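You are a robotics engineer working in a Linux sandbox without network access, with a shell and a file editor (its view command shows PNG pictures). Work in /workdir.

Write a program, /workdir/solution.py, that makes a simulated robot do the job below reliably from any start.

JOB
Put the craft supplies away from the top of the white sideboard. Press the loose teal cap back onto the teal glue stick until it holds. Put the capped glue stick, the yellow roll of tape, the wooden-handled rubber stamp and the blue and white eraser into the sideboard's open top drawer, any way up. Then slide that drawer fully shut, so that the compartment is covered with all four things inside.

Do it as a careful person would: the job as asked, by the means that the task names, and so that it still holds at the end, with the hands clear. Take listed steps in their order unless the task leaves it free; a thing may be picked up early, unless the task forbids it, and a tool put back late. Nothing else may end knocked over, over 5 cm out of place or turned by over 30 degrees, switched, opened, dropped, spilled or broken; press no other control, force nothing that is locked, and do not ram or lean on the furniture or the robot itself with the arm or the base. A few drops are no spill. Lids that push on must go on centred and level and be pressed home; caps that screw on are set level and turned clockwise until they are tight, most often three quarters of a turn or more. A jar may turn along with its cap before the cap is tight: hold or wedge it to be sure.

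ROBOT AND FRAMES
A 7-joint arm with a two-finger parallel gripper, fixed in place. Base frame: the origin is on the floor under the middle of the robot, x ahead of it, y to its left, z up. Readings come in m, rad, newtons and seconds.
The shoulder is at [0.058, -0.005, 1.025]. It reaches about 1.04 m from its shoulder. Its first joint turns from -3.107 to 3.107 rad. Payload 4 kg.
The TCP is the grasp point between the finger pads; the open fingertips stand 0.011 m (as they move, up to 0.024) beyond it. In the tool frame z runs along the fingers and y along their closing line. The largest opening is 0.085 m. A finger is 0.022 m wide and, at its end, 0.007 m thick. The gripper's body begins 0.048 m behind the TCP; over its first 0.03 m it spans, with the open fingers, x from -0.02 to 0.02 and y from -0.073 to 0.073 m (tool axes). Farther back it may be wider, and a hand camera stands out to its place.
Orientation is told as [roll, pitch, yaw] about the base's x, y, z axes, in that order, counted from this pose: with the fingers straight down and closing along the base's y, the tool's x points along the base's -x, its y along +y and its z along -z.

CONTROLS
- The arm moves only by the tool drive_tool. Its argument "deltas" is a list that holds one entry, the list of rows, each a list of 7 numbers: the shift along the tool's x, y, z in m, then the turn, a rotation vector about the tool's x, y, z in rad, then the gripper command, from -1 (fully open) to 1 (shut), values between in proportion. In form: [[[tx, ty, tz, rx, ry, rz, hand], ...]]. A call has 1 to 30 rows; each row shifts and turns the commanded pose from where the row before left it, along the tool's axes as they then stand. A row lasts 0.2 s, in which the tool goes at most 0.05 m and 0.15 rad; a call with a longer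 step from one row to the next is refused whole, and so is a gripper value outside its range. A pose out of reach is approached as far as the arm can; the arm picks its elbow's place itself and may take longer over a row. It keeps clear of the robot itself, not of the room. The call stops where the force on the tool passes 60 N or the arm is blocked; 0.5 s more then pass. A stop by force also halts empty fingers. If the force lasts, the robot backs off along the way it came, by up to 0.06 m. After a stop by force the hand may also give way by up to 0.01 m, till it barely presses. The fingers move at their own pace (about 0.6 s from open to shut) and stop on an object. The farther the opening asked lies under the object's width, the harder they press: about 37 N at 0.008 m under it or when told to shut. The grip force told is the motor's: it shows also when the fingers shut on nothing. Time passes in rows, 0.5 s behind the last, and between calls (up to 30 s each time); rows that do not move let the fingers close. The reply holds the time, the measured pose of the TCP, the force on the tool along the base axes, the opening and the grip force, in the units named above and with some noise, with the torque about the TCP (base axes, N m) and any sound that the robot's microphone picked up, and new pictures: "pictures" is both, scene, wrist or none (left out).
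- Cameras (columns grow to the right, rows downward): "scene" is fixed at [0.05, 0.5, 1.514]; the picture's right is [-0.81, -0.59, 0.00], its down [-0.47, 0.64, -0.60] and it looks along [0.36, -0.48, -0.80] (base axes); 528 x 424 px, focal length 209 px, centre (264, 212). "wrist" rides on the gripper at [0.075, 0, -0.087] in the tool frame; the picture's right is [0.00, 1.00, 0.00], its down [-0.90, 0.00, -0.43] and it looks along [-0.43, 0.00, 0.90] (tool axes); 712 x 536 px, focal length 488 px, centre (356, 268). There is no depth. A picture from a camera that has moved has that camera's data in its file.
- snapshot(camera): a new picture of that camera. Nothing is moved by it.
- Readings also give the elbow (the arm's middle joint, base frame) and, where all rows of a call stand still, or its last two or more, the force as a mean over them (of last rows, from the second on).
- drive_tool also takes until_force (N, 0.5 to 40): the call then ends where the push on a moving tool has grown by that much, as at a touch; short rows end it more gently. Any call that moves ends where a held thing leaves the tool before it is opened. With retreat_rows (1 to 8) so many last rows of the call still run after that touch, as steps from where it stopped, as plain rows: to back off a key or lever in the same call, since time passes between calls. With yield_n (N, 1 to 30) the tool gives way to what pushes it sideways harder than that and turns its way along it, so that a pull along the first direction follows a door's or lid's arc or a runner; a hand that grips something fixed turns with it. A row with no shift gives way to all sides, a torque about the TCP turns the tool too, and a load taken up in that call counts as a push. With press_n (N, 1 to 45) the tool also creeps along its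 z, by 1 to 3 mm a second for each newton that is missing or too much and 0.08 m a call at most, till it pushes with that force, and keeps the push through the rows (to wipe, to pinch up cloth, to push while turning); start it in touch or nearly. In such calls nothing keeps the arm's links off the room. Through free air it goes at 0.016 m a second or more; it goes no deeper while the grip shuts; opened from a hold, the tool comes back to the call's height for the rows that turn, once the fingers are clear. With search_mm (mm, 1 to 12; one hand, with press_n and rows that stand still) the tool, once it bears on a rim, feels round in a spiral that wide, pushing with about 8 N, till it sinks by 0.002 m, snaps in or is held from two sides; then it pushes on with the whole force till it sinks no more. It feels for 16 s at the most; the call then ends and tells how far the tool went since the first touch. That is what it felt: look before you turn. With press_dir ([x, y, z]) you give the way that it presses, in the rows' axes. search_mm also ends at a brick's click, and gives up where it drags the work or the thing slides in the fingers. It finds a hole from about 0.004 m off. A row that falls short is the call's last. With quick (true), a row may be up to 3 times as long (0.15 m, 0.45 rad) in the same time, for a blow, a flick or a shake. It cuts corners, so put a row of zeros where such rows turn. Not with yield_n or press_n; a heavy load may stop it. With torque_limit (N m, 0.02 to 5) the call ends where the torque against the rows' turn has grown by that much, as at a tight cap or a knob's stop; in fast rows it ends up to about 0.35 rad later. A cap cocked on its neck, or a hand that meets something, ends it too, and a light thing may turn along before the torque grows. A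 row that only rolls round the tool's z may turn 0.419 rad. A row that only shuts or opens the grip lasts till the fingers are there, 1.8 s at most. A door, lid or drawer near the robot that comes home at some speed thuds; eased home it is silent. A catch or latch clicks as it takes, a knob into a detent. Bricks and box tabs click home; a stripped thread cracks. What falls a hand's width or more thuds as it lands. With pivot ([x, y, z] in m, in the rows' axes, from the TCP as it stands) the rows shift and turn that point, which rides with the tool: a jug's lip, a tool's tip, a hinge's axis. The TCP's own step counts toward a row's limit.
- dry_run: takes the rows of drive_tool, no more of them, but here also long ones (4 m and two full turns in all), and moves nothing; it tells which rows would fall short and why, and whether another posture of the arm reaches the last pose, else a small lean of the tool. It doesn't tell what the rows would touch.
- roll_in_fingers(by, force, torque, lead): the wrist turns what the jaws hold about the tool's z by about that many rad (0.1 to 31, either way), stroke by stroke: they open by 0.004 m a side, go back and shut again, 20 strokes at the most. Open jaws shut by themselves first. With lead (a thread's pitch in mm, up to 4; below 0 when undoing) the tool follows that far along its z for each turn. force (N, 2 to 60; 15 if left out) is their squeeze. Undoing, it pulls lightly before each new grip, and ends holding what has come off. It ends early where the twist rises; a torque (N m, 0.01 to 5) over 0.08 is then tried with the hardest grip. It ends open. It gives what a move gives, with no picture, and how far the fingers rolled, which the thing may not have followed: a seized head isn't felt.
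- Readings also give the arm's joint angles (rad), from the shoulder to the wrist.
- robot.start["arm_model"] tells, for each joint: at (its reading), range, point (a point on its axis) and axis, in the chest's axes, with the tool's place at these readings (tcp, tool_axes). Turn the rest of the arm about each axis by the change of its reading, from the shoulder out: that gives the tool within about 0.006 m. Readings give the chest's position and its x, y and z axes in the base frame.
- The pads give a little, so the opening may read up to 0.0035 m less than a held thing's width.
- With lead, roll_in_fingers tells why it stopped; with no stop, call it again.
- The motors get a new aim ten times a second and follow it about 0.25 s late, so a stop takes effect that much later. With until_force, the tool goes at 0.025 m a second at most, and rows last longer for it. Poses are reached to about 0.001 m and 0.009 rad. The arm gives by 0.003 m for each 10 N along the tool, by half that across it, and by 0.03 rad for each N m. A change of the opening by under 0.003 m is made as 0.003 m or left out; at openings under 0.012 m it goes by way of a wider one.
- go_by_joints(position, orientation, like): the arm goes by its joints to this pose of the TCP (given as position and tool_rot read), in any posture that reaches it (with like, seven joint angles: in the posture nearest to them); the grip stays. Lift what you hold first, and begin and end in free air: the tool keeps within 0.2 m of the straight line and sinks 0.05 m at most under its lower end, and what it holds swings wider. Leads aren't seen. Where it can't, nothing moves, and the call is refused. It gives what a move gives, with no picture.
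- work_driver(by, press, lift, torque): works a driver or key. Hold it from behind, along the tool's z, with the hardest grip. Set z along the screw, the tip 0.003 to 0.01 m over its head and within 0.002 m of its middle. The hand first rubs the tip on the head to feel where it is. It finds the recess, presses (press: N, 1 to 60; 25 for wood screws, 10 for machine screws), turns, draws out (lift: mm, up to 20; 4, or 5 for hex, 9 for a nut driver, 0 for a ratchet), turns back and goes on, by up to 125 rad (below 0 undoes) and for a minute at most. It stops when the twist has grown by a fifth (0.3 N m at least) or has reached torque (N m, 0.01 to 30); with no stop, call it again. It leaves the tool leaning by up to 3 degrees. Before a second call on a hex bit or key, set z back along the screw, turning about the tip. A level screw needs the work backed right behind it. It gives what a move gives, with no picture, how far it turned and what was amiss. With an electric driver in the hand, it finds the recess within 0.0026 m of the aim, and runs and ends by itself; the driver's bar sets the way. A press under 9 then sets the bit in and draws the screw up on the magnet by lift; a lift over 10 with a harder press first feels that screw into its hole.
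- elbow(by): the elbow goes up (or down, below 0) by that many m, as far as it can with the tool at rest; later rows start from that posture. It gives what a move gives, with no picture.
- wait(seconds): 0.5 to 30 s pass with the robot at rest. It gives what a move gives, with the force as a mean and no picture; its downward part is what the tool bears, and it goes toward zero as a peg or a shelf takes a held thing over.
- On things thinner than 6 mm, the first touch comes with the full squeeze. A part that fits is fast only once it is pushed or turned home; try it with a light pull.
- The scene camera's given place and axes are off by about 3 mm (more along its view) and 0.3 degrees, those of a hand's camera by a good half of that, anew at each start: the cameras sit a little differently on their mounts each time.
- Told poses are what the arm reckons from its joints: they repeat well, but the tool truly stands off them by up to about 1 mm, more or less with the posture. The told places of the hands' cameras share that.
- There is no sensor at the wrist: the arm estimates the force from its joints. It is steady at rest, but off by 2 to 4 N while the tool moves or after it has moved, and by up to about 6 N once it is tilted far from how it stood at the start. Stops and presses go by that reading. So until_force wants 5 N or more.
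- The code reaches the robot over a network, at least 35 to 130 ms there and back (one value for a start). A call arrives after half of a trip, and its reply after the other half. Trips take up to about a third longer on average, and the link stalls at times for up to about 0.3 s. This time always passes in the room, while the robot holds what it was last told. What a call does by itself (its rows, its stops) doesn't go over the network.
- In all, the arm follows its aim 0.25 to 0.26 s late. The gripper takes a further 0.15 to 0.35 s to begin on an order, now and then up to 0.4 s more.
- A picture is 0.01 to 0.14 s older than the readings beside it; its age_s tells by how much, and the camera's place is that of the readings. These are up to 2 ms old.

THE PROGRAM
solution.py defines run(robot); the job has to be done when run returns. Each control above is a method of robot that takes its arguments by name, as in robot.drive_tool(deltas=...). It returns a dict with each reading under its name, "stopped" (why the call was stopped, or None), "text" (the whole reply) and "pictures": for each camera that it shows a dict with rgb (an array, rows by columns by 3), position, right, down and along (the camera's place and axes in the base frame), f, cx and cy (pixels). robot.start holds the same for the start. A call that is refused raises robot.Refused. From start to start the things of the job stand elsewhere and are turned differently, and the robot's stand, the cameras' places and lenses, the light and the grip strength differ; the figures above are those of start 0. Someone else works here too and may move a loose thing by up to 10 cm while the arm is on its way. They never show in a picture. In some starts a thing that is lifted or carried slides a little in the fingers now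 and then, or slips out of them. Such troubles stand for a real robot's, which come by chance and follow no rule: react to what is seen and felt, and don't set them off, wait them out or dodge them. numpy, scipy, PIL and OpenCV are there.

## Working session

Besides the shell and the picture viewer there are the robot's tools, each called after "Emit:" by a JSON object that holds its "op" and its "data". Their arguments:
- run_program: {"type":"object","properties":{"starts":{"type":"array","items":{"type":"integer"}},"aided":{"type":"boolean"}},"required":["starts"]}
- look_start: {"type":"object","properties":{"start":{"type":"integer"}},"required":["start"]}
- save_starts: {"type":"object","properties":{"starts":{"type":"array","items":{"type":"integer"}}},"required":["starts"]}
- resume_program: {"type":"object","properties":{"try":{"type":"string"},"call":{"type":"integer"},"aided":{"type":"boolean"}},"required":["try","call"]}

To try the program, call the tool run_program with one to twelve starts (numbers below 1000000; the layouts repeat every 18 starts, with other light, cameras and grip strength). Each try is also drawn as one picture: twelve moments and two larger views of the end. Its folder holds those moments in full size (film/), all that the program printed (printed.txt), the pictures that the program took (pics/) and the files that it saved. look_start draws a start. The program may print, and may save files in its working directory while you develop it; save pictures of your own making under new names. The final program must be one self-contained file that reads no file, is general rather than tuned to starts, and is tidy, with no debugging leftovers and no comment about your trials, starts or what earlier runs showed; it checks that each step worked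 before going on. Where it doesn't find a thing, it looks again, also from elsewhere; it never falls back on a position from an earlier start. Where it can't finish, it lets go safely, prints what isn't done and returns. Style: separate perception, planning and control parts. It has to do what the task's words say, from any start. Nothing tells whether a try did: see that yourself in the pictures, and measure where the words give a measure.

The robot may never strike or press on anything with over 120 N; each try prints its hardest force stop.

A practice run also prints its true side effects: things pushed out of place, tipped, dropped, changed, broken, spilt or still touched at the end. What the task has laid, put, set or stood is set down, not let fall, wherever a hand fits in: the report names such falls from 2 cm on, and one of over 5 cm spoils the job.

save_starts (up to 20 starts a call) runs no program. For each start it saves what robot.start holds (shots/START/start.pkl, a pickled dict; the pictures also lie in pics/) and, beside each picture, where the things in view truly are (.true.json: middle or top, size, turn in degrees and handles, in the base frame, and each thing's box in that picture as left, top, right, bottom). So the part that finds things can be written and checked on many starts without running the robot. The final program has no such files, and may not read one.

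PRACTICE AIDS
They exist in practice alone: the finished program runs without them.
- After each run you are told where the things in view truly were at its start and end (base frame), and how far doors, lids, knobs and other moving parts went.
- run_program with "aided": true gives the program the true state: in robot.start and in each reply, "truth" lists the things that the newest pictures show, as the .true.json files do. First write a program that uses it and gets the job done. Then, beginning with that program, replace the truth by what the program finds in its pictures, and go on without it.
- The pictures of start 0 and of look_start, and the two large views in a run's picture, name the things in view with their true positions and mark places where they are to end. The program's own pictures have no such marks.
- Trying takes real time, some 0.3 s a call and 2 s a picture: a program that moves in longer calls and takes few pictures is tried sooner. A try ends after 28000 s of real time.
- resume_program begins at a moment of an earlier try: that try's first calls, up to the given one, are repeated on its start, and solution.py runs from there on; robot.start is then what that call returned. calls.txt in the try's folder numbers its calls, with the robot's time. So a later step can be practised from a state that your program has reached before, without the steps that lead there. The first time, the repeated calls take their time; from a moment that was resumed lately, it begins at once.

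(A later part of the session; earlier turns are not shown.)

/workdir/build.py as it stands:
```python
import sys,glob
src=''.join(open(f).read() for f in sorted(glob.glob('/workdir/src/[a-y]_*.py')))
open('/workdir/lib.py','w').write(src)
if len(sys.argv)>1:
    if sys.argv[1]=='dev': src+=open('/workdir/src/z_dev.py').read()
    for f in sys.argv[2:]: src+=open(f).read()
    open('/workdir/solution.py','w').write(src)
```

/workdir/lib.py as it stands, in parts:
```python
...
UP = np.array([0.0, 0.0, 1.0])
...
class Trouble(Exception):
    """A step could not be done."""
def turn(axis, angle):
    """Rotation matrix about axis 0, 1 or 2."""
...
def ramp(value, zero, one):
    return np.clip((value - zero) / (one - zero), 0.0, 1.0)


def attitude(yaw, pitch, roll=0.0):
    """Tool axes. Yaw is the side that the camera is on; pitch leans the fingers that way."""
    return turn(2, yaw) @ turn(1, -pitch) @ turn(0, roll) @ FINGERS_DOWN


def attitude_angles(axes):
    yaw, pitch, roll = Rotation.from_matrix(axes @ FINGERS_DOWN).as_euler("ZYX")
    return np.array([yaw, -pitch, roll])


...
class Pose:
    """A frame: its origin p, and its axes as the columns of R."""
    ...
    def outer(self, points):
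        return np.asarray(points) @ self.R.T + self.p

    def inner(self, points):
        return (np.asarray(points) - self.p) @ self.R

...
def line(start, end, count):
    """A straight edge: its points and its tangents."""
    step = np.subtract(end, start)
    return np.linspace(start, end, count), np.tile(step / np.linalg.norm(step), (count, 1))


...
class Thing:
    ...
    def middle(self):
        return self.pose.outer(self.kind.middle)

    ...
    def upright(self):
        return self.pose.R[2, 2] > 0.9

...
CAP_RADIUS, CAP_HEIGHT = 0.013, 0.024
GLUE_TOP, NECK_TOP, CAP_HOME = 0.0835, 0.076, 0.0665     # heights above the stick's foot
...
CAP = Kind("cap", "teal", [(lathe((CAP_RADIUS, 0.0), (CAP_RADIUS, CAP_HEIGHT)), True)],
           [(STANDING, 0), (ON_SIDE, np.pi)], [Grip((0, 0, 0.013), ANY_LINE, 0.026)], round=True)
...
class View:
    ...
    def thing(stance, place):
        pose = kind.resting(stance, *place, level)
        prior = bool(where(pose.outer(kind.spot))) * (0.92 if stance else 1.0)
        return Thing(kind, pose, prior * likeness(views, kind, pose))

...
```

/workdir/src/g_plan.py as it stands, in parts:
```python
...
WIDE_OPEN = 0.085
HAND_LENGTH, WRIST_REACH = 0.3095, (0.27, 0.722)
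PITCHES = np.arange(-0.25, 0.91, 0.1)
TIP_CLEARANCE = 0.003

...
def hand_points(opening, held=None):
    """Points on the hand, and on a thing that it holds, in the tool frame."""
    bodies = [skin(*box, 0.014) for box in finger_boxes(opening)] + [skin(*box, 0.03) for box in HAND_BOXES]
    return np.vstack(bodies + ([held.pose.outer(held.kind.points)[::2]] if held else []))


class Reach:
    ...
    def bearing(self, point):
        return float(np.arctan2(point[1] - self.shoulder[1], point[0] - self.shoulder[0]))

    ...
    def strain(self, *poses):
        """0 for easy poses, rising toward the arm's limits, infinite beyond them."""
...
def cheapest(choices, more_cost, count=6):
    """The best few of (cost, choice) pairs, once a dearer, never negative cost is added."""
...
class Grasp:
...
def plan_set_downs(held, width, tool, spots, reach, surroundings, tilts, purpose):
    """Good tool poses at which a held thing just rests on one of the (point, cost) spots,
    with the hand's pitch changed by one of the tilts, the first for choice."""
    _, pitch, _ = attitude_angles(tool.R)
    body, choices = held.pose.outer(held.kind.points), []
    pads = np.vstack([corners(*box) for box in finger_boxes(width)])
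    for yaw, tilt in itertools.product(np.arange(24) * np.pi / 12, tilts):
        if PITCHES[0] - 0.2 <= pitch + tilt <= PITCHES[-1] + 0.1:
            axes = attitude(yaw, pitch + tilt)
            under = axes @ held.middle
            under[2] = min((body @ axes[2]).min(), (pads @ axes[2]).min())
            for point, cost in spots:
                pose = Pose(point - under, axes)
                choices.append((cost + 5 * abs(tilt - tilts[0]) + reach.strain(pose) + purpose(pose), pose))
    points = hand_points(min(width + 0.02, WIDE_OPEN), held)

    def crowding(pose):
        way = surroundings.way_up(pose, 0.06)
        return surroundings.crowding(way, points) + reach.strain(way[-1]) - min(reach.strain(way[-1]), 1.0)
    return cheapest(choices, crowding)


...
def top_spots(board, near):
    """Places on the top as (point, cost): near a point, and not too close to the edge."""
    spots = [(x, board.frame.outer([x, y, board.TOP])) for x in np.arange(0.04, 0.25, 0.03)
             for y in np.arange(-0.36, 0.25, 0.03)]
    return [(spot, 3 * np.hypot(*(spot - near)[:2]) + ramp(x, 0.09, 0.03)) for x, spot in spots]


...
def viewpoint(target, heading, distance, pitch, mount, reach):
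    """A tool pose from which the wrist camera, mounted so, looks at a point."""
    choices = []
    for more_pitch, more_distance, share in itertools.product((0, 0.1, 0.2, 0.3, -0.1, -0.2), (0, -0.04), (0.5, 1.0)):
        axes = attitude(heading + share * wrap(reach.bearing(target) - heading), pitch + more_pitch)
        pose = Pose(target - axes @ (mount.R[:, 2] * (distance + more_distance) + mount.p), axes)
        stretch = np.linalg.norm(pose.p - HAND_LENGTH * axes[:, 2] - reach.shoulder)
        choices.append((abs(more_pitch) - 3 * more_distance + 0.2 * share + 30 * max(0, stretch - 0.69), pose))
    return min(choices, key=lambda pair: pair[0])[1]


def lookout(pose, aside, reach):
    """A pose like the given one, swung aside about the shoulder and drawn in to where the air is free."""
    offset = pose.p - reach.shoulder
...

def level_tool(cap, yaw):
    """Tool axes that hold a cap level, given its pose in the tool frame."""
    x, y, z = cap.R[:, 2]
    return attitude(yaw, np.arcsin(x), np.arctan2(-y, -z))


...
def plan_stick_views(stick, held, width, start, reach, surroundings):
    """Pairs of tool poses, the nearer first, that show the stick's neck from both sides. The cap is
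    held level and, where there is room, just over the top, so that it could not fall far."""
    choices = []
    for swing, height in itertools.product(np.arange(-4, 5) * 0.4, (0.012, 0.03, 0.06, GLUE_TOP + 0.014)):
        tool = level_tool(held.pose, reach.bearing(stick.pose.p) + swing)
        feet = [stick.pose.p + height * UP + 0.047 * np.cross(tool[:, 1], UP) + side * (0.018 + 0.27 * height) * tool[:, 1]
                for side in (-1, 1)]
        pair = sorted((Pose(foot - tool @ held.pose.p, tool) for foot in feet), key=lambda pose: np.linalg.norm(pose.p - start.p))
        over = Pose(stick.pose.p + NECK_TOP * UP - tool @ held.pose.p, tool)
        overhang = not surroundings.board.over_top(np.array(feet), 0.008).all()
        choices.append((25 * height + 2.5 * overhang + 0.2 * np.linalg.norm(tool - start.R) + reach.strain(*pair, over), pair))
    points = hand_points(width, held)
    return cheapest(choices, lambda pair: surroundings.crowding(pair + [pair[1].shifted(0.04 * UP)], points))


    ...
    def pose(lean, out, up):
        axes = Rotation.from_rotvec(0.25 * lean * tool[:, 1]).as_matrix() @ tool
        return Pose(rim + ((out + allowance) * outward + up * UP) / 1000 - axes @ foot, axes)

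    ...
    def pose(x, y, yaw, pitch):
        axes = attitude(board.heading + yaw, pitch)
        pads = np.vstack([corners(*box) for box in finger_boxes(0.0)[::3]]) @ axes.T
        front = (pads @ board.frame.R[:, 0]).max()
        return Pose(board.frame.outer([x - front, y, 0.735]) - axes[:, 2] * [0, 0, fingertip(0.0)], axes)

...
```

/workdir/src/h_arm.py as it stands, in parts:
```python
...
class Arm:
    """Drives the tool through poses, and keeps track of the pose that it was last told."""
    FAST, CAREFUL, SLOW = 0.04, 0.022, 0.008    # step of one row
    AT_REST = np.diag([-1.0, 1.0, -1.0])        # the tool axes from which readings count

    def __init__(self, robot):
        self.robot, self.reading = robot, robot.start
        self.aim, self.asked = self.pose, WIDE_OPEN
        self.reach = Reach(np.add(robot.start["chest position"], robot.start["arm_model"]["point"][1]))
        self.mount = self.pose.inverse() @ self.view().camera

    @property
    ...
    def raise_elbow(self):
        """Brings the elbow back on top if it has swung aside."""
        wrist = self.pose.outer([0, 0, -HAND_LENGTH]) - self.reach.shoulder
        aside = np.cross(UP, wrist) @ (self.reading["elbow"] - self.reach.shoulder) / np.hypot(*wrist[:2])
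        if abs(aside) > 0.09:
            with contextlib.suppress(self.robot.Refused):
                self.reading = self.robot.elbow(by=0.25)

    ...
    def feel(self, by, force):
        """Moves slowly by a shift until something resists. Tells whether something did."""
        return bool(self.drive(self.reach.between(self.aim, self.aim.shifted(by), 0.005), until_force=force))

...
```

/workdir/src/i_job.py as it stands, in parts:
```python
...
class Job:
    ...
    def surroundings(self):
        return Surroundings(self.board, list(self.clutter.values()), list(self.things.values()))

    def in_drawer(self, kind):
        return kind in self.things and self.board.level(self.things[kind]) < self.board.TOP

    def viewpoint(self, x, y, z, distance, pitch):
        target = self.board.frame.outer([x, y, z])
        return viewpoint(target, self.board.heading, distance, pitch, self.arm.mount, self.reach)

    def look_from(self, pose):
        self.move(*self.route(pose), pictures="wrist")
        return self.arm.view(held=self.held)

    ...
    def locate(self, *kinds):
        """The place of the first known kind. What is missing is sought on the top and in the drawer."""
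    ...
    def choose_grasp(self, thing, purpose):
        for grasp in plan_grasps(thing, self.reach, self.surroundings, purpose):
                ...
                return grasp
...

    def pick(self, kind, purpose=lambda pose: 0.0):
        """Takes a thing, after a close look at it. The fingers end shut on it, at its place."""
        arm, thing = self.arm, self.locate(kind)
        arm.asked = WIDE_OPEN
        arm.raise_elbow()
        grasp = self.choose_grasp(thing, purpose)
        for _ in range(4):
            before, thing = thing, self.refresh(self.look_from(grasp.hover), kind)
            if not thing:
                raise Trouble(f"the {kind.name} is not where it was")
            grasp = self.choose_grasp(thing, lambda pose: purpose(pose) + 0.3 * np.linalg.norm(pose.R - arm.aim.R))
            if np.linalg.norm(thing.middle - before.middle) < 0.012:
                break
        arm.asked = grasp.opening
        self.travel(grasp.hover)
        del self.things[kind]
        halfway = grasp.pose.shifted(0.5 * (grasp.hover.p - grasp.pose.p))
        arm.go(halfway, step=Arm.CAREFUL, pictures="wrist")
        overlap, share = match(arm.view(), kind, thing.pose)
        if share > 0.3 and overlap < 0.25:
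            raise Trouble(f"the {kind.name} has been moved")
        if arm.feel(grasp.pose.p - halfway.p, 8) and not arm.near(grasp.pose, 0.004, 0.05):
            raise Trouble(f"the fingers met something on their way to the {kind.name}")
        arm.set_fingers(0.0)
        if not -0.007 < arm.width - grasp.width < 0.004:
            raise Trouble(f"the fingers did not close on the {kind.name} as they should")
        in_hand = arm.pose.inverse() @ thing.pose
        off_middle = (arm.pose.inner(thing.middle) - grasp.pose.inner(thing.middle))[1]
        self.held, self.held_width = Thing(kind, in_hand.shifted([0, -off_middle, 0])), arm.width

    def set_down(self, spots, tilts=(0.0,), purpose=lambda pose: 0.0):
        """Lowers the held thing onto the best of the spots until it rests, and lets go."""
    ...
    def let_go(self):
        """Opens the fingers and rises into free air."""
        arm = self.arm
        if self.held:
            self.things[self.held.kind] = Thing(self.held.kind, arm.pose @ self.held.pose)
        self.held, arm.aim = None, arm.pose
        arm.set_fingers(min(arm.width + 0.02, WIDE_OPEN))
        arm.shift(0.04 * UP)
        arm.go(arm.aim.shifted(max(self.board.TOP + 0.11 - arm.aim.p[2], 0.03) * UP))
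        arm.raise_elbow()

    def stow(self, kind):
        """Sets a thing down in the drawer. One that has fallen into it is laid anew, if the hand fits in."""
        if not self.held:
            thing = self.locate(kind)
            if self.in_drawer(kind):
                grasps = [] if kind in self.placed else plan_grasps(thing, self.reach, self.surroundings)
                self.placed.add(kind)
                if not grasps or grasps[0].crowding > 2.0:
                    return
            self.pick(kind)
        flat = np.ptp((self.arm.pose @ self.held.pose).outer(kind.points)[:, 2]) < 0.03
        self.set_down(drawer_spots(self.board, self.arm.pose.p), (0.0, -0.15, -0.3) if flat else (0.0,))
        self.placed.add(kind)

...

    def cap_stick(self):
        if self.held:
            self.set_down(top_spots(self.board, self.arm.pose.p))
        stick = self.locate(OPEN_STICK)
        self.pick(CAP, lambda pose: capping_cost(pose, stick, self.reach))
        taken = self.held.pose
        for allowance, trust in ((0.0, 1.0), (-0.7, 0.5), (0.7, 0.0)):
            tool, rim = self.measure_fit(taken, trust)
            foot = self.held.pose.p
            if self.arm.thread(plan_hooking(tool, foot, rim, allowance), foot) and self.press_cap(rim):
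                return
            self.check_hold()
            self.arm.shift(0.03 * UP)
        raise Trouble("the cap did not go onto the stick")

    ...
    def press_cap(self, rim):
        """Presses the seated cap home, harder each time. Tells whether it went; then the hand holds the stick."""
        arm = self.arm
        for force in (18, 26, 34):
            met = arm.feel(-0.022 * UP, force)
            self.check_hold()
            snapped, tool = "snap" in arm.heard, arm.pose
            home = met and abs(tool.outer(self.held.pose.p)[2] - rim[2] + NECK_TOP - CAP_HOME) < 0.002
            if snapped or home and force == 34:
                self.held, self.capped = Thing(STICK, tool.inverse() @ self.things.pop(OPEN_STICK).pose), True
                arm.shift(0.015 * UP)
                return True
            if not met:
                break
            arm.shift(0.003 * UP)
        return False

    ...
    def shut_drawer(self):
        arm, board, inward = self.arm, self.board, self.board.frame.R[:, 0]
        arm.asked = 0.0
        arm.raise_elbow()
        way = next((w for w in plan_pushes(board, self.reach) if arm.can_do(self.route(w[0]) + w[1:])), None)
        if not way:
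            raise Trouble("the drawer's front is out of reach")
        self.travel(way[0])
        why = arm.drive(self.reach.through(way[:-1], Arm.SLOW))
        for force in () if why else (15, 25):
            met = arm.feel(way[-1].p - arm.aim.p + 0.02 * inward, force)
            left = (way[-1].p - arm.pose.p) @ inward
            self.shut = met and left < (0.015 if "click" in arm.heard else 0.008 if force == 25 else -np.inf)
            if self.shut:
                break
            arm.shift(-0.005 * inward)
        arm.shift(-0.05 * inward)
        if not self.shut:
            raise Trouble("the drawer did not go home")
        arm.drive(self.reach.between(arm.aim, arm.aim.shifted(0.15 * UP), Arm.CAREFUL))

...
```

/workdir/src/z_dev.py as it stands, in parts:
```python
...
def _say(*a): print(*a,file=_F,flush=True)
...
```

View /workdir/v/a.png

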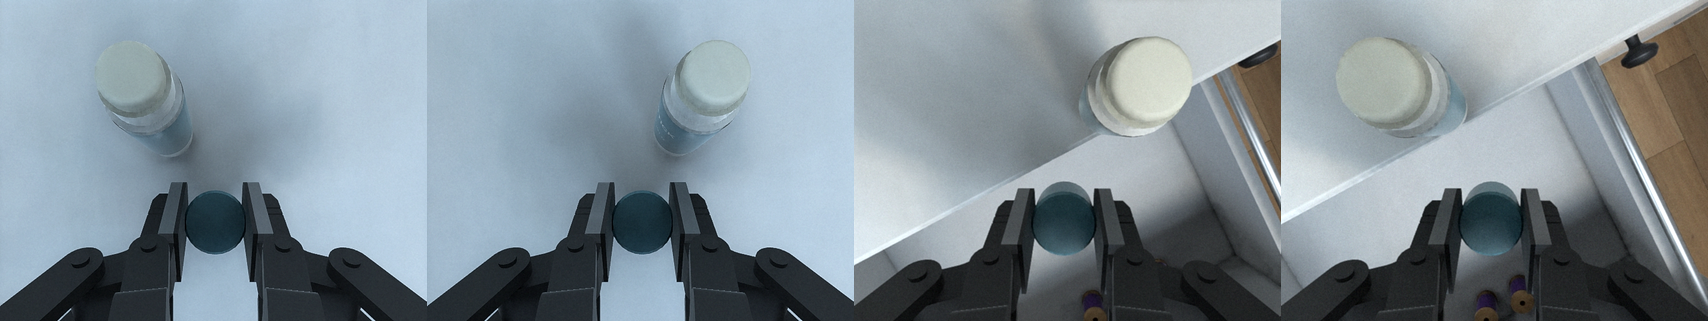

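```bash
cd /workdir; tail -4 runs/023_start10/calls.txt | cut -c1-700; grep -h "until_force=18" runs/0[12]*/trace.txt | sed -E 's/ q\[[^]]*\]//; s/STOP: the force.*commanded/force/' | cut -c1-140 | tail -22
```

```text
21 50.0 s drive_tool
22 51.4 s drive_tool
23 52.9 s drive_tool
24 53.9 s drive_tool
  #20 7 t48.4 p[0.8188, 0.2101, 0.8968] w0.0264 F[-2.0, -0.4, 0.4] until_force=18 stopped in row 7: the force on the tool changed by as much
  #57 7 t109.0 p[0.3478, 0.6268, 0.8951] w0.0256 F[-2.0, 0.5, 0.0] until_force=18 force  HEARD:snap g25.5 
  #30 7 t64.8 p[0.6265, 0.348, 0.8908] w0.0252 F[-0.1, 0.5, 1.9] until_force=18 force  HEARD:snap g30.3 
  #29 7 t60.8 p[0.7662, -0.1382, 0.8955] w0.0256 F[0.6, 0.0, 0.7] until_force=18 force  HEARD:snap g22.0 
  #20 7 t45.9 p[0.3816, 0.6225, 0.8951] w0.0265 F[0.7, -0.5, 2.0] until_force=18 force  HEARD:snap g27.7 
  #21 7 t46.5 p[0.4022, 0.6151, 0.8957] w0.0265 F[-0.7, -1.0, 0.7] until_force=18 force  HEARD:snap g40.4 
  #23 5 t58.1 p[0.0712, 0.8305, 0.8951] w0.0251 F[-0.2, -3.9, 14.7] until_force=18  HEARD:snap g22.6 
  #23 5 t56.5 p[0.2694, -0.679, 0.8958] w0.026 F[-0.6, 1.5, 1.4] until_force=18 force  HEARD:snap g32.0 
  #33 5 t81.1 p[0.6816, 0.2367, 0.8955] w0.0253 F[0.1, -0.6, 0.7] until_force=18 force  HEARD:snap g22.5 
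  #23 5 t57.8 p[0.4006, 0.6138, 0.8956] w0.0265 F[0.1, -0.4, 2.1] until_force=18 force  HEARD:snap g40.0 
  #23 5 t58.2 p[0.8172, 0.0066, 0.8945] w0.0252 F[0.5, 0.8, 1.5] until_force=18 force  HEARD:snap g25.8 
  #23 5 t60.5 p[0.619, 0.4269, 0.8956] w0.0264 F[-0.9, -0.4, 0.4] until_force=18 force  HEARD:snap g20.6 
  #23 5 t61.3 p[0.6922, 0.168, 0.8966] w0.0252 F[1.2, -0.2, -0.2] until_force=18 force  HEARD:snap g36.6 
  #23 5 t61.7 p[0.2595, -0.6587, 0.8948] w0.0264 F[1.6, 3.3, 18.3] until_force=18  HEARD:snap g24.9 
  #23 5 t60.9 p[0.8014, 0.1174, 0.8966] w0.0256 F[-0.2, 1.4, 3.1] until_force=18 force  HEARD:snap g44.2 
  #23 5 t61.4 p[0.2013, -0.6945, 0.8954] w0.0261 F[0.1, -0.2, 0.9] until_force=18 force  HEARD:snap g22.8 
  #23 5 t59.2 p[0.7022, 0.2007, 0.8957] w0.0256 F[-0.1, -0.6, 0.1] until_force=18 force  HEARD:snap g23.1 
  #23 5 t52.9 p[0.0703, 0.8295, 0.895] w0.0251 F[-0.2, -2.7, 15.5] until_force=18  HEARD:snap g23.1 
  #23 5 t58.3 p[0.2594, -0.6583, 0.8953] w0.0264 F[1.9, -0.4, 2.0] until_force=18 force  HEARD:snap g24.9 
```

```bash
cd /workdir; python - <<'E'
p='src/g_plan.py'; s=open(p).read()
s=s.replace('''PITCHES = np.arange(-0.25, 0.91, 0.1)
''','''PITCHES = np.arange(-0.55, 0.96, 0.1)
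''')
s=s.replace("        if PITCHES[0] - 0.2 <= pitch + tilt <= PITCHES[-1] + 0.1:","        if PITCHES[0] - 0.05 <= pitch + tilt <= PITCHES[-1] + 0.05:")
a=s.index("    choices = []\n    for swing, height in"); b=s.index("    points = hand_points(width, held)\n    return cheapest(choices, lambda pair")
s=s[:a]+'''    choices = []
    for swing, aside, height in itertools.product(np.arange(-5, 6) * 0.4, (0, -0.01, 0.01), (0.012, 0.03, 0.06, 0.098)):
        tool = level_tool(held.pose, reach.bearing(stick.pose.p) + swing)
        feet = (stick.pose.p + height * UP + 0.047 * np.cross(tool[:, 1], UP)
                + np.outer(aside + np.array([-1, 1]) * (0.018 + 0.27 * height), tool[:, 1]))
        pair = sorted((Pose(foot - tool @ held.pose.p, tool) for foot in feet), key=lambda pose: np.linalg.norm(pose.p - start.p))
        over = Pose(stick.pose.p + NECK_TOP * UP - tool @ held.pose.p, tool)
        overhang = ramp(surroundings.board.frame.inner(feet)[:, 0].min(), 0.014, -0.004)
        choices.append((25 * height + 20 * abs(aside) + 2.5 * overhang + 0.2 * np.linalg.norm(tool - start.R)
                        + reach.strain(*pair, over), pair))
'''+s[b:]
s=s.replace('''def level_tool(cap, yaw):''','''def righting_tilts(thing, tool):
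    """Changes of a holding hand's pitch, the best first, after which a round thing settles a quarter turn
    nearer to upright. Empty if it is upright or the hand cannot turn it so far."""
    axis, pitch = thing.pose.R[:, 2], attitude_angles(tool.R)[1]
    if thing.upright or abs(axis @ tool.R[:, 1]) > 0.15:
        return []
    way = np.sign(0.2 - pitch if axis[2] < -0.7 else axis @ np.cross(UP, tool.R[:, 1]))
    topple = np.arctan2(thing.kind.high[0], thing.kind.middle[2])
    tilts = way * (np.pi / 2 - topple * np.array([0.0, 0.14, 0.28, 0.42, 0.56]))
    return [tilt for tilt in tilts if PITCHES[0] - 0.03 < pitch + tilt < PITCHES[-1] + 0.03]


def lying_cost(thing, reach):
    """What it costs to take a thing that lies so with a hand that can then stand it up."""
    x, y, z = thing.pose.R[:, 2]
    return 0.0 if abs(z) > 0.7 else 2 * min(reach.strain(Pose(thing.middle, attitude(np.arctan2(-y, -x), PITCHES[-1]))), 3.0)


def level_tool(cap, yaw):''')
open(p,'w').write(s)

p='src/h_arm.py'; s=open(p).read()
s=s.replace('''    AT_REST =''','''    GIVE = 0.0013                               # how far the aim runs ahead of a blocked tool for each newton
    AT_REST =''')
open(p,'w').write(s)

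p='src/i_job.py'; s=open(p).read()
s=s.replace("met = arm.feel(-0.022 * UP, force)","met = arm.feel(-(0.007 + force * Arm.GIVE) * UP, force)")
s=s.replace("+ 0.02 * inward, force)","+ (0.01 + force * Arm.GIVE) * inward, force)")
s=s.replace('''    def cap_stick(self):
''','''    def stand_up(self, kind):
        """Gets a round thing upright on the top, by quarter turns about the fingers' closing line.
        Where the hand cannot turn it, it is first laid down at a better place."""
        for _ in range(7):
            if self.locate(kind).upright and not self.in_drawer(kind):
                return
            self.pick(kind, lambda pose: 0.0 if righting_tilts(self.things[kind], pose) else 4.0)
            tilts = righting_tilts(self.in_hand(self.arm.pose), self.arm.pose)
            spots = top_spots(self.board, self.arm.pose.p)
            self.set_down(spots, tilts + [0.0], lambda pose: lying_cost(self.in_hand(pose), self.reach))
        raise Trouble(f"the {kind.name} would not stand up")

    def cap_stick(self):
''')
s=s.replace('''    def viewpoint(self, x''','''    def in_hand(self, tool):
        """The held thing as it is with the tool at that pose."""
        return Thing(self.held.kind, tool @ self.held.pose)

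    def viewpoint(self, x''')
s=s.replace("self.things[self.held.kind] = Thing(self.held.kind, arm.pose @ self.held.pose)","self.things[self.held.kind] = self.in_hand(arm.pose)")
s=s.replace("np.ptp((self.arm.pose @ self.held.pose).outer(kind.points)[:, 2])","np.ptp(self.in_hand(self.arm.pose).pose.outer(kind.points)[:, 2])")
s=s.replace('''        arm.asked = WIDE_OPEN
        arm.raise_elbow()
        grasp = self.choose_grasp(thing, purpose)
        for _ in range(4):
''','''        arm.raise_elbow()
        grasp = self.choose_grasp(thing, purpose)
        for _ in range(4):
            arm.asked = grasp.opening if self.in_drawer(kind) or grasp.crowding > 2.0 else WIDE_OPEN
''')
open(p,'w').write(s)
E
cat > x_flip.py <<'E'

_POSES=[]
def _truth(self):
    t=_STATE['glue stick cap']; return t
def _refresh(self,view,wanted):
    t=self.things[wanted]; c=np.array(_truth(self)['centre']); a=t.pose.R[:,2]
    a=np.sign(a[2])*UP if abs(a[2])>.7 else np.array([*a[:2],0])/np.hypot(*a[:2])
    R=Rotation.align_vectors([a],[UP])[0].as_matrix()
    self.things[wanted]=Thing(CAP,Pose(np.array([*c[:2],.8+(.012 if abs(a[2])>.7 else .013)])-.012*a,R)); return self.things[wanted]
Job.refresh=_refresh
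_rt=righting_tilts
def _views(self,tag):
    t=self.things[CAP]; arm=self.arm; arm.asked=WIDE_OPEN
    for sw,pitch,d in ((0,.75,.43),(0,.35,.23),(0,.95,.23),(1.2,.9,.23),(-1.2,.9,.23),(0.5,.6,.3)):
        R=attitude(self.reach.bearing(t.middle)+sw,pitch); pose=Pose(t.middle-R@(arm.mount.R[:,2]*d+arm.mount.p),R)
        if self.reach.strain(pose)<9:
            v=self.look_from(pose); t=_refresh(self,v,CAP); _POSES.append((len(_LOG)-1,t.pose.p,t.pose.R)); _say('note',tag,len(_LOG)-1,_truth(self)['tilt'],t.pose.R[:,2])
def _cap(self):
    global righting_tilts
    _views(self,'up')
    def flipped(th): return Thing(CAP,th.pose@Pose(np.array([0,0,CAP_HEIGHT]),turn(0,np.pi)))
    for n in range(5):
        if self.things[CAP].pose.R[2,2]<-.7: break
        self.pick(CAP, lambda pose: 0.0 if _rt(flipped(self.things[CAP]), pose) else 4.0)
        tilts = _rt(flipped(self.in_hand(self.arm.pose)), self.arm.pose); _say('note tilts',tilts)
        self.set_down(top_spots(self.board, self.arm.pose.p), tilts + [0.0], lambda pose: lying_cost(flipped(self.in_hand(pose)), self.reach))
        _views(self,'step%d'%n)
    _pickle.dump(_POSES,open('poses.pkl','wb'))
    raise SystemExit
Job.cap_stick=_cap
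_run2=run
def run(robot):
    try: _run2(robot)
    except SystemExit: pass
E
python build.py dev x_flip.py
```

```text
(no output)
```

Emit:
{"op": "run_program", "data": {"starts": [9,13], "aided": true}}

```text
start 9: the program ran to its end; ended at 152 s after 53 calls; force stops 0; side effects: none; picture: runs/024_start9/film.png
truly, at the start (base frame, m): glue stick middle [0.706, 0.202, 0.842], turned 42.0 degrees; washi tape roll middle [0.764, 0.2, 0.807], turned 17.0 degrees; top sideboard drawer inside top [0.58, 0.17, 0.576], turned -90.0 degrees; rubber stamp middle [0.792, 0.043, 0.839], turned 97.0 degrees; eraser middle [0.878, -0.087, 0.806], turned -151.0 degrees; top sideboard drawer middle [0.518, 0.17, 0.628], slid to 0.28 (shut 0.0, open 0.348); sponge middle [0.728, -0.21, 0.816]; glue stick cap middle [0.684, 0.15, 0.812], turned 0.0 degrees
truly, at the end (base frame, m): glue stick middle [0.706, 0.202, 0.842], turned 42.0 degrees; washi tape roll middle [0.764, 0.2, 0.807], turned 17.0 degrees; top sideboard drawer inside top [0.58, 0.17, 0.576], turned -90.0 degrees; rubber stamp middle [0.792, 0.043, 0.839], turned 97.0 degrees; eraser middle [0.878, -0.087, 0.806], turned -151.0 degrees; top sideboard drawer middle [0.518, 0.17, 0.628], slid to 0.28 (shut 0.0, open 0.348); glue stick cap middle [0.704, 0.013, 0.812], turned 107.0 degrees; sponge middle [0.728, -0.21, 0.816]; art brush middle [0.926, 0.043, 0.924], turned 94.0 degrees; art brush middle [0.937, 0.05, 0.926], turned 98.0 degrees; art brush middle [0.954, 0.045, 0.926], turned 50.0 degrees; art brush middle [0.96, 0.034, 0.926], turned 18.0 degrees; tall glass middle [0.94, 0.028, 0.875], turned 0.0 degrees; measuring jug middle [0.921, 0.23, 0.872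], turned -60.0 degrees; Advent journal cover middle [0.938, -0.231, 0.819], turned to -0.0 degrees (shut 0.0, open 175.0); Advent journal middle [0.938, -0.229, 0.81], turned -90.0 degrees
truly, parts that move: top sideboard drawer slides from 0 (shut) to 348 (open) mm: 280 at the start, 280 to 280 on the way, 280 at the end; kitchen scale tare button slides from 0 (shut) to 2 (open) mm: -0 at the start, -0 to -0 on the way, -0 at the end; book press crank turns from 0 (shut) to 2520 (open) degrees: 0.1 at the start, 0.1 to 0.1 on the way, 0.1 at the end; Advent journal cover turns from 0 (shut) to 175 (open) degrees: -0 at the start, -0 to -0 on the way, -0 at the end

start 13: the program ran to its end; ended at 67 s after 23 calls; force stops 0; side effects: none; picture: runs/024_start13/film.png
truly, at the start (base frame, m): glue stick middle [0.62, 0.428, 0.842], turned -42.0 degrees; washi tape roll middle [0.76, 0.264, 0.807], turned -24.0 degrees; top sideboard drawer inside top [0.502, 0.318, 0.576], turned -45.0 degrees; rubber stamp middle [0.73, 0.373, 0.839], turned 143.0 degrees; eraser middle [0.839, 0.301, 0.806], turned -31.0 degrees; top sideboard drawer middle [0.458, 0.274, 0.628], slid to 0.28 (shut 0.0, open 0.348)
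truly, at the end (base frame, m): glue stick middle [0.62, 0.428, 0.842], turned -42.0 degrees; washi tape roll middle [0.76, 0.264, 0.807], turned -24.0 degrees; rubber stamp middle [0.73, 0.373, 0.839], turned 143.0 degrees; eraser middle [0.839, 0.301, 0.806], turned -31.0 degrees; top sideboard drawer middle [0.458, 0.274, 0.628], slid to 0.28 (shut 0.0, open 0.348); glue stick cap middle [0.691, 0.293, 0.813], turned -12.0 degrees; measuring jug middle [0.838, 0.531, 0.872], turned -15.0 degrees; sponge middle [0.875, 0.154, 0.816]; kitchen scale middle [0.569, 0.56, 0.809], turned -45.0 degrees; tall glass middle [0.993, 0.401, 0.875], turned 45.0 degrees; Advent journal cover middle [1.039, 0.287, 0.819], turned to -0.0 degrees (shut 0.0, open 175.0); Advent journal middle [1.038, 0.289, 0.81], turned -45.0 degrees; water mister middle [0.718, 0.708, 0.912], turned -45.0 degrees; desk lamp plug middle [1.13, 0.409, 0.93], turned -45.0 degrees
truly, parts that move: top sideboard drawer slides from 0 (shut) to 348 (open) mm: 280 at the start, 280 to 280 on the way, 280 at the end; kitchen scale tare button slides from 0 (shut) to 2 (open) mm: -0 at the start, -0 to -0 on the way, -0 at the end; book press crank turns from 0 (shut) to 2520 (open) degrees: 0.1 at the start, 0.1 to 0.1 on the way, 0.1 at the end; book press platen slides from 0 (shut) to 56 (open) mm: 0 at the start, 0 to 0 on the way, 0 at the end; Advent journal cover turns from 0 (shut) to 175 (open) degrees: -0 at the start, -0 to -0 on the way, -0 at the end
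Trying again: the cap slipped out of the fingers.
736,  0.9848,  0.    ],
       [ 0.    ,  1.    ,  0.    ],
       [-0.1736,  0.9848,  0.    ],
       [-0.342 ,  0.9397,  0.    ],
       [-0.5   ,  0.866 ,  0.    ],
       [-0.6428,  0.766 ,  0.    ],
       [-0.766 ,  0.6428,  0.    ],
       [-0.866 ,  0.5   ,  0.    ],
       [-0.9397,  0.342 ,  0.    ],
       [-0.9848,  0.1736,  0.    ]]), width=0.026, depth=0.011, cost=0.0)], round=True)
```

```bash
cd /workdir; R=$(ls runs | tail -1 | cut -c1-3); for d in runs/${R}_*; do echo $d; grep -E "^note|^!|^=choose|^=plan_set|HEARD|Error|dry" $d/trace.txt | awk '/^note step|^note up/{if($2==l)next; l=$2} {print}' | sed -E 's/ q\[[^]]*\]//; s/, /,/g; s/STOP: the force.*commanded/force/' | cut -c1-130; done
```

```text
runs/024_start13
note up 5 0 [0. 0. 1.]
=choose_grasp <grasp <[0.7275,0.2987,0.8284] [1.75,0.65,0.0]> 0.026 0.052>
=choose_grasp <grasp <[0.7275,0.2987,0.8284] [1.75,0.65,0.0]> 0.026 0.052>
note tilts [np.float64(-1.2241380495761864),np.float64(-1.1085852905032831)]
=plan_set_downs [<[0.6003,0.3598,0.8299] [-0.79,-0.46,-0.0]> <[0.6013,0.3588,0.828] [-0.79,-0.57,-0.0]> ..]
!set_down Trouble the cap slipped out of the fingers
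!run KeyError Kind(name='cap',colour='teal',parts=[(array([[ 0.013 , 0.    , 0.    ],
KeyError: Kind(name='cap',colour='teal',parts=[(array([[ 0.013 , 0.    , 0.    ],
runs/024_start9
note up 5 0 [0. 0. 1.]
=choose_grasp <grasp <[0.6769,0.1459,0.8289] [0.52,0.55,0.0]> 0.026 0.052>
=choose_grasp <grasp <[0.6769,0.1459,0.8289] [0.52,0.55,0.0]> 0.026 0.052>
note tilts [np.float64(-1.1085852905032831)]
=plan_set_downs [<[0.6768,0.0086,0.8308] [-1.31,-0.56,0.0]> <[0.6769,0.0386,0.8308] [-1.31,-0.56,0.0]> ..]
note step0 13 90 [ 0.2481 -0.9687  0.    ]
=choose_grasp <grasp <[0.6712,0.0199,0.8289] [-1.32,0.55,-0.0]> 0.026 0.052>
=choose_grasp <grasp <[0.6712,0.0199,0.8289] [-1.32,0.55,-0.0]> 0.026 0.052>
note tilts [np.float64(-1.1085852905032831)]
=plan_set_downs [<[0.7038,0.0089,0.8292] [-1.57,-0.56,0.0]> <[0.7334,-0.0898,0.8292] [1.57,-0.56,-0.0]> ..]
note step1 21 180 [ 0.  0. -1.]
```

```bash
cd /workdir && ls && ls runs | tail -5 && wc -l src/*.py && cat src/a_head.py src/b_models.py
```

```text
__pycache__
build.py
collect.py
dev.py
dump.py
dump2.py
ev.sh
explib.py
lib.py
logsheet.py
meas.py
pics
pics.py
runs
sheet.py
short.sh
shots
solution.py
src
start0
t1.py
t10.py
t11.py
t12.py
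t13.py
t14.py
t15.py
t16.py
t2.py
t3.py
t4.py
t5.py
t6.py
t7.py
t8.py
t9.py
t_coarse.py
trace.txt
truthlib.py
v
x_cap.py
x_drop.py
x_flip.py
x_hook.py
x_peck.py
022_start9
023_start10
023_start12
024_start13
024_start9
   95 src/a_head.py
  186 src/b_models.py
  127 src/c_view.py
  111 src/d_board.py
  179 src/e_find.py
   86 src/f_rims.py
  325 src/g_plan.py
  143 src/h_arm.py
  379 src/i_job.py
   63 src/z_dev.py
 1694 total
"""Cap the glue stick, put the craft supplies into the open drawer and slide it shut.

The file has five parts: geometry and models, perception, planning, control, and the job.
Lengths are in metres and angles in radians, in the robot's base frame unless noted.
"""
import contextlib
import copy
import itertools
from dataclasses import dataclass

import cv2
import numpy as np
from scipy.ndimage import distance_transform_edt, map_coordinates
from scipy.optimize import minimize
from scipy.spatial.transform import Rotation

# ======================================================================================
# Geometry and models
# ======================================================================================

UP = np.array([0.0, 0.0, 1.0])
FINGERS_DOWN = np.diag([1.0, -1.0, -1.0])


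class Trouble(Exception):
    """A step could not be done."""


def turn(axis, angle):
    """Rotation matrix about axis 0, 1 or 2."""
    i, j = (axis + 1) % 3, (axis + 2) % 3
    matrix = np.eye(3)
    matrix[i, i] = matrix[j, j] = np.cos(angle)
    matrix[j, i], matrix[i, j] = np.sin(angle), -np.sin(angle)
    return matrix


def wrap(angle):
    return (angle + np.pi) % (2 * np.pi) - np.pi


def ramp(value, zero, one):
    return np.clip((value - zero) / (one - zero), 0.0, 1.0)


def attitude(yaw, pitch, roll=0.0):
    """Tool axes. Yaw is the side that the camera is on; pitch leans the fingers that way."""
    return turn(2, yaw) @ turn(1, -pitch) @ turn(0, roll) @ FINGERS_DOWN


def attitude_angles(axes):
    yaw, pitch, roll = Rotation.from_matrix(axes @ FINGERS_DOWN).as_euler("ZYX")
    return np.array([yaw, -pitch, roll])


@dataclass
class Pose:
    """A frame: its origin p, and its axes as the columns of R."""
    p: np.ndarray
    R: np.ndarray

    def outer(self, points):
        return np.asarray(points) @ self.R.T + self.p

    def inner(self, points):
        return (np.asarray(points) - self.p) @ self.R

    def shifted(self, by):
        return Pose(self.p + by, self.R)

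    def __matmul__(self, other):
        return Pose(self.outer(other.p), self.R @ other.R)

    def inverse(self):
        return Pose(-self.p @ self.R, self.R.T)


def corners(low, high):
    return np.array(list(itertools.product(*zip(low, high))), float)


def ring(radius, z, count=28):
    angle = np.arange(count) * 2 * np.pi / count
    return np.c_[radius * np.cos(angle), radius * np.sin(angle), np.full(count, z)]


def lathe(*profile):
    """Points of a round convex body, from (radius, height) pairs."""
    return np.vstack([ring(radius, z) for radius, z in profile])


def box_distance(points, low, high):
    """Signed distance from points to a box."""
    beyond = np.maximum(np.subtract(low, points), np.subtract(points, high))
    return np.linalg.norm(np.maximum(beyond, 0), axis=-1) + np.minimum(beyond.max(-1), 0)


def arc(radius, z, count=72):
    """A level circle as an edge: its points and its tangents."""
    points = ring(radius, z, count)
    return points, np.cross(UP, points) / radius


def line(start, end, count):
    """A straight edge: its points and its tangents."""
    step = np.subtract(end, start)
    return np.linspace(start, end, count), np.tile(step / np.linalg.norm(step), (count, 1))


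def joined(*edges):
    return tuple(np.vstack(part) for part in zip(*edges))


@dataclass
class Grip:
    """Where a thing may be taken: a point, the closing lines through it, and the width there."""
    point: tuple
    lines: np.ndarray
    width: float
    depth: float = 0.011    # how far up the pads the point should lie
    cost: float = 0.0


@dataclass(eq=False)
class Kind:
    """A kind of thing. Its frame has z up and the origin under its middle when it stands."""
    name: str
    colour: str
    parts: list             # convex bodies as (points, has the colour)
    stances: list           # ways to rest, as (rotation, period of its look about the vertical)
    grips: list
    round: bool = False

    def __post_init__(self):
        self.points = np.vstack([points for points, _ in self.parts])
        self.low, self.high = self.points.min(0), self.points.max(0)
        self.middle = (self.low + self.high) / 2
        painted = np.vstack([points for points, coloured in self.parts if coloured])
        self.spot = (painted.min(0) + painted.max(0)) / 2
        self.span = float(np.linalg.norm(np.ptp(painted, axis=0)))

    def resting(self, stance, x, y, yaw, level):
        """Pose on a surface at that level, with the coloured part over (x, y)."""
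        axes = turn(2, yaw) @ self.stances[stance][0]
        origin = np.array([x, y, 0.0]) - axes @ self.spot
        origin[2] = level - (self.points @ axes[2]).min()
        return Pose(origin, axes)


@dataclass(eq=False)
class Thing:
    kind: Kind
    pose: Pose
    likeness: float = 0.0

    @property
    def middle(self):
        return self.pose.outer(self.kind.middle)

    @property
    def foot(self):
        return float(self.pose.outer(self.kind.points)[:, 2].min())

    @property
    def upright(self):
        return self.pose.R[2, 2] > 0.9

    def distance(self, points):
        local = self.pose.inner(points)
        if self.kind.round:
            local = np.c_[np.hypot(*local[:, :2].T), np.zeros(len(local)), local[:, 2]]
            return box_distance(local, self.kind.low, self.kind.high)
        return np.min([box_distance(local, part.min(0), part.max(0)) for part, _ in self.kind.parts], axis=0)


X_LINE, Y_LINE, Z_LINE = np.eye(3)[:, None]
ANY_LINE = ring(1.0, 0.0, 36)[:18]
STANDING, ON_SIDE = np.eye(3), turn(0, np.pi / 2)
CAP_RADIUS, CAP_HEIGHT = 0.013, 0.024
GLUE_TOP, NECK_TOP, CAP_HOME = 0.0835, 0.076, 0.0665     # heights above the stick's foot
STICK_BODY = [(lathe((0.0118, 0.0), (0.0118, 0.0135)), False),
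              (lathe((0.0125, 0.0135), (0.0125, 0.0615)), True),
              (lathe((0.0125, 0.0615), (0.0125, 0.066)), False)]

STICK_RIMS = [(0.0125, 0.0615), (0.0125, 0.0655), (0.0107, 0.066), (0.0106, 0.0757), (0.0088, 0.0825)]
CAP_RIMS = [(CAP_RADIUS, 0.0), (CAP_RADIUS, CAP_HEIGHT - 0.001), (CAP_RADIUS - 0.001, CAP_HEIGHT)]

CAP = Kind("cap", "teal", [(lathe((CAP_RADIUS, 0.0), (CAP_RADIUS, CAP_HEIGHT)), True)],
           [(STANDING, 0), (ON_SIDE, np.pi)], [Grip((0, 0, 0.013), ANY_LINE, 0.026)], round=True)
OPEN_STICK = Kind("open glue stick", "teal",
                  STICK_BODY + [(lathe((0.0107, 0.066), (0.0107, NECK_TOP), (0.009, GLUE_TOP)), False)],
                  [(STANDING, 0), (ON_SIDE, np.pi)], [Grip((0, 0, 0.05), ANY_LINE, 0.025)], round=True)
STICK = Kind("glue stick", "teal",
             STICK_BODY + [(lathe((CAP_RADIUS, CAP_HOME), (CAP_RADIUS, CAP_HOME + CAP_HEIGHT)), True)],
             [(STANDING, 0), (ON_SIDE, 2 * np.pi)],
             [Grip((0, 0, 0.07), ANY_LINE, 0.026, 0.016, 0.3), Grip((0, 0, 0.045), ANY_LINE, 0.025, 0.016)],
             round=True)
TAPE = Kind("tape", "yellow",
            [(lathe((0.0205, 0.0), (0.0205, 0.015)), True),
             (ring(0.0148, 0.0), False), (ring(0.0148, 0.015), False)],
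            [(STANDING, 0), (ON_SIDE, np.pi)],
            [Grip((0, 0, 0.008), ANY_LINE, 0.041, 0.02), Grip((0, 0, 0.0075), Z_LINE, 0.015, 0.012, 0.5)],
            round=True)
STAMP = Kind("stamp", "wood",
             [(corners((-0.031, -0.0125, 0.0), (0.031, 0.0125, 0.003)), False),
              (corners((-0.031, -0.0135, 0.003), (0.031, 0.0135, 0.018)), True),
              (lathe((0.0085, 0.018), (0.007, 0.04)), True),
              (lathe((0.007, 0.04), (0.0135, 0.051), (0.016, 0.061), (0.0145, 0.069), (0.009, 0.0755),
                     (0.002, 0.078)), True)],
             [(STANDING, np.pi), (turn(0, 1.52), 2 * np.pi), (turn(1, 1.9), 2 * np.pi)],
             [Grip((0, 0, 0.061), ANY_LINE, 0.032, 0.02)])
ERASER = Kind("eraser", "blue",
              [(corners((-0.031, -0.011, 0.0), (0.01, 0.011, 0.012)), True),
               (corners((0.01, -0.011, 0.0), (0.031, 0.011, 0.012)), False)],
              [(STANDING, np.pi), (ON_SIDE, np.pi)],
              [Grip((-0.003, 0, 0.006), Y_LINE, 0.022, 0.02), Grip((0, 0, 0.006), Z_LINE, 0.012, 0.02),
               Grip((0, 0, 0.006), X_LINE, 0.062, 0.02, 0.8)])


@dataclass
class Sideboard:
    """The frame lies on the floor under the top's front edge, on the drawer's middle line,
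    with x into the sideboard. The drawer stands out by `opening`."""
    frame: Pose
    opening: float

    TOP, DEPTH, HALF_LENGTH, FACE, SIDE_WALL = 0.8, 0.45, 0.745, 0.012, -0.95
    FLOOR, HALF_FLOOR, RAIL = 0.576, 0.202, (0.222, 0.725)
    PANEL_TOP, PANEL_FOOT, HALF_PANEL, PANEL_THICKNESS = 0.777, 0.55, 0.243, 0.018
    DOOR_KNOBS = ((-0.005, -0.276, 0.66), (-0.005, 0.276, 0.66))

    @classmethod
    def at(cls, heading, x, y, opening):
        """From its heading and the robot's place (x, y) in the sideboard's own frame."""
        axes = turn(2, heading)
        return cls(Pose(-axes @ [x, y, 0.0], axes), opening)

    @property
    def numbers(self):
        return np.array([self.heading, *self.frame.inner(np.zeros(3))[:2], self.opening])

    @property
    def heading(self):
        return float(np.arctan2(self.frame.R[1, 0], self.frame.R[0, 0]))

    @property
    def panel(self):
        """x of the outer face of the drawer's front panel."""
        return self.FACE - self.opening

    def level(self, thing):
        """Height of the surface that a thing rests on."""
        return self.TOP if thing.middle[2] > self.TOP - 0.05 else self.FLOOR

    def over_top(self, points, margin=0.0):
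        x, y, _ = self.frame.inner(points).T
        return (x > margin) & (x < self.DEPTH - margin) & (np.abs(y) < self.HALF_LENGTH - margin)

    def over_drawer(self, points, margin=0.0):
        x, y, _ = self.frame.inner(points).T
        return (x > self.panel + 0.03 + margin) & (x < 0.12) & (np.abs(y) < self.HALF_FLOOR - margin)


def fingertip(opening):
    """How far the fingertips stand beyond the TCP."""
    return -0.033 + np.sqrt(0.057 ** 2 - (opening / 2 - 0.0063) ** 2)


def finger_boxes(opening):
    """Pads and their linkages in the tool frame, as (low, high) corners."""
    tip, half = fingertip(opening), opening / 2
    right = [((-0.011, half, tip - 0.038), (0.011, half + 0.007, tip)),
             ((-0.013, half + 0.004, tip - 0.06), (0.013, half + 0.018, tip - 0.018)),
             ((-0.02, half * 0.5, -0.075), (0.02, max(half + 0.03, 0.06), tip - 0.045))]
    return right + [((a[0], -b[1], a[2]), (b[0], -a[1], b[2])) for a, b in right]


HAND_BOXES = [((-0.036, -0.042, -0.3), (0.036, 0.042, -0.055)),      # body and wrist
              ((0.04, -0.016, -0.13), (0.098, 0.016, -0.078)),       # camera
              ((0.035, -0.047, -0.176), (0.075, 0.047, -0.146)),
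              ((-0.06, -0.018, -0.12), (-0.035, 0.018, -0.07))]
```

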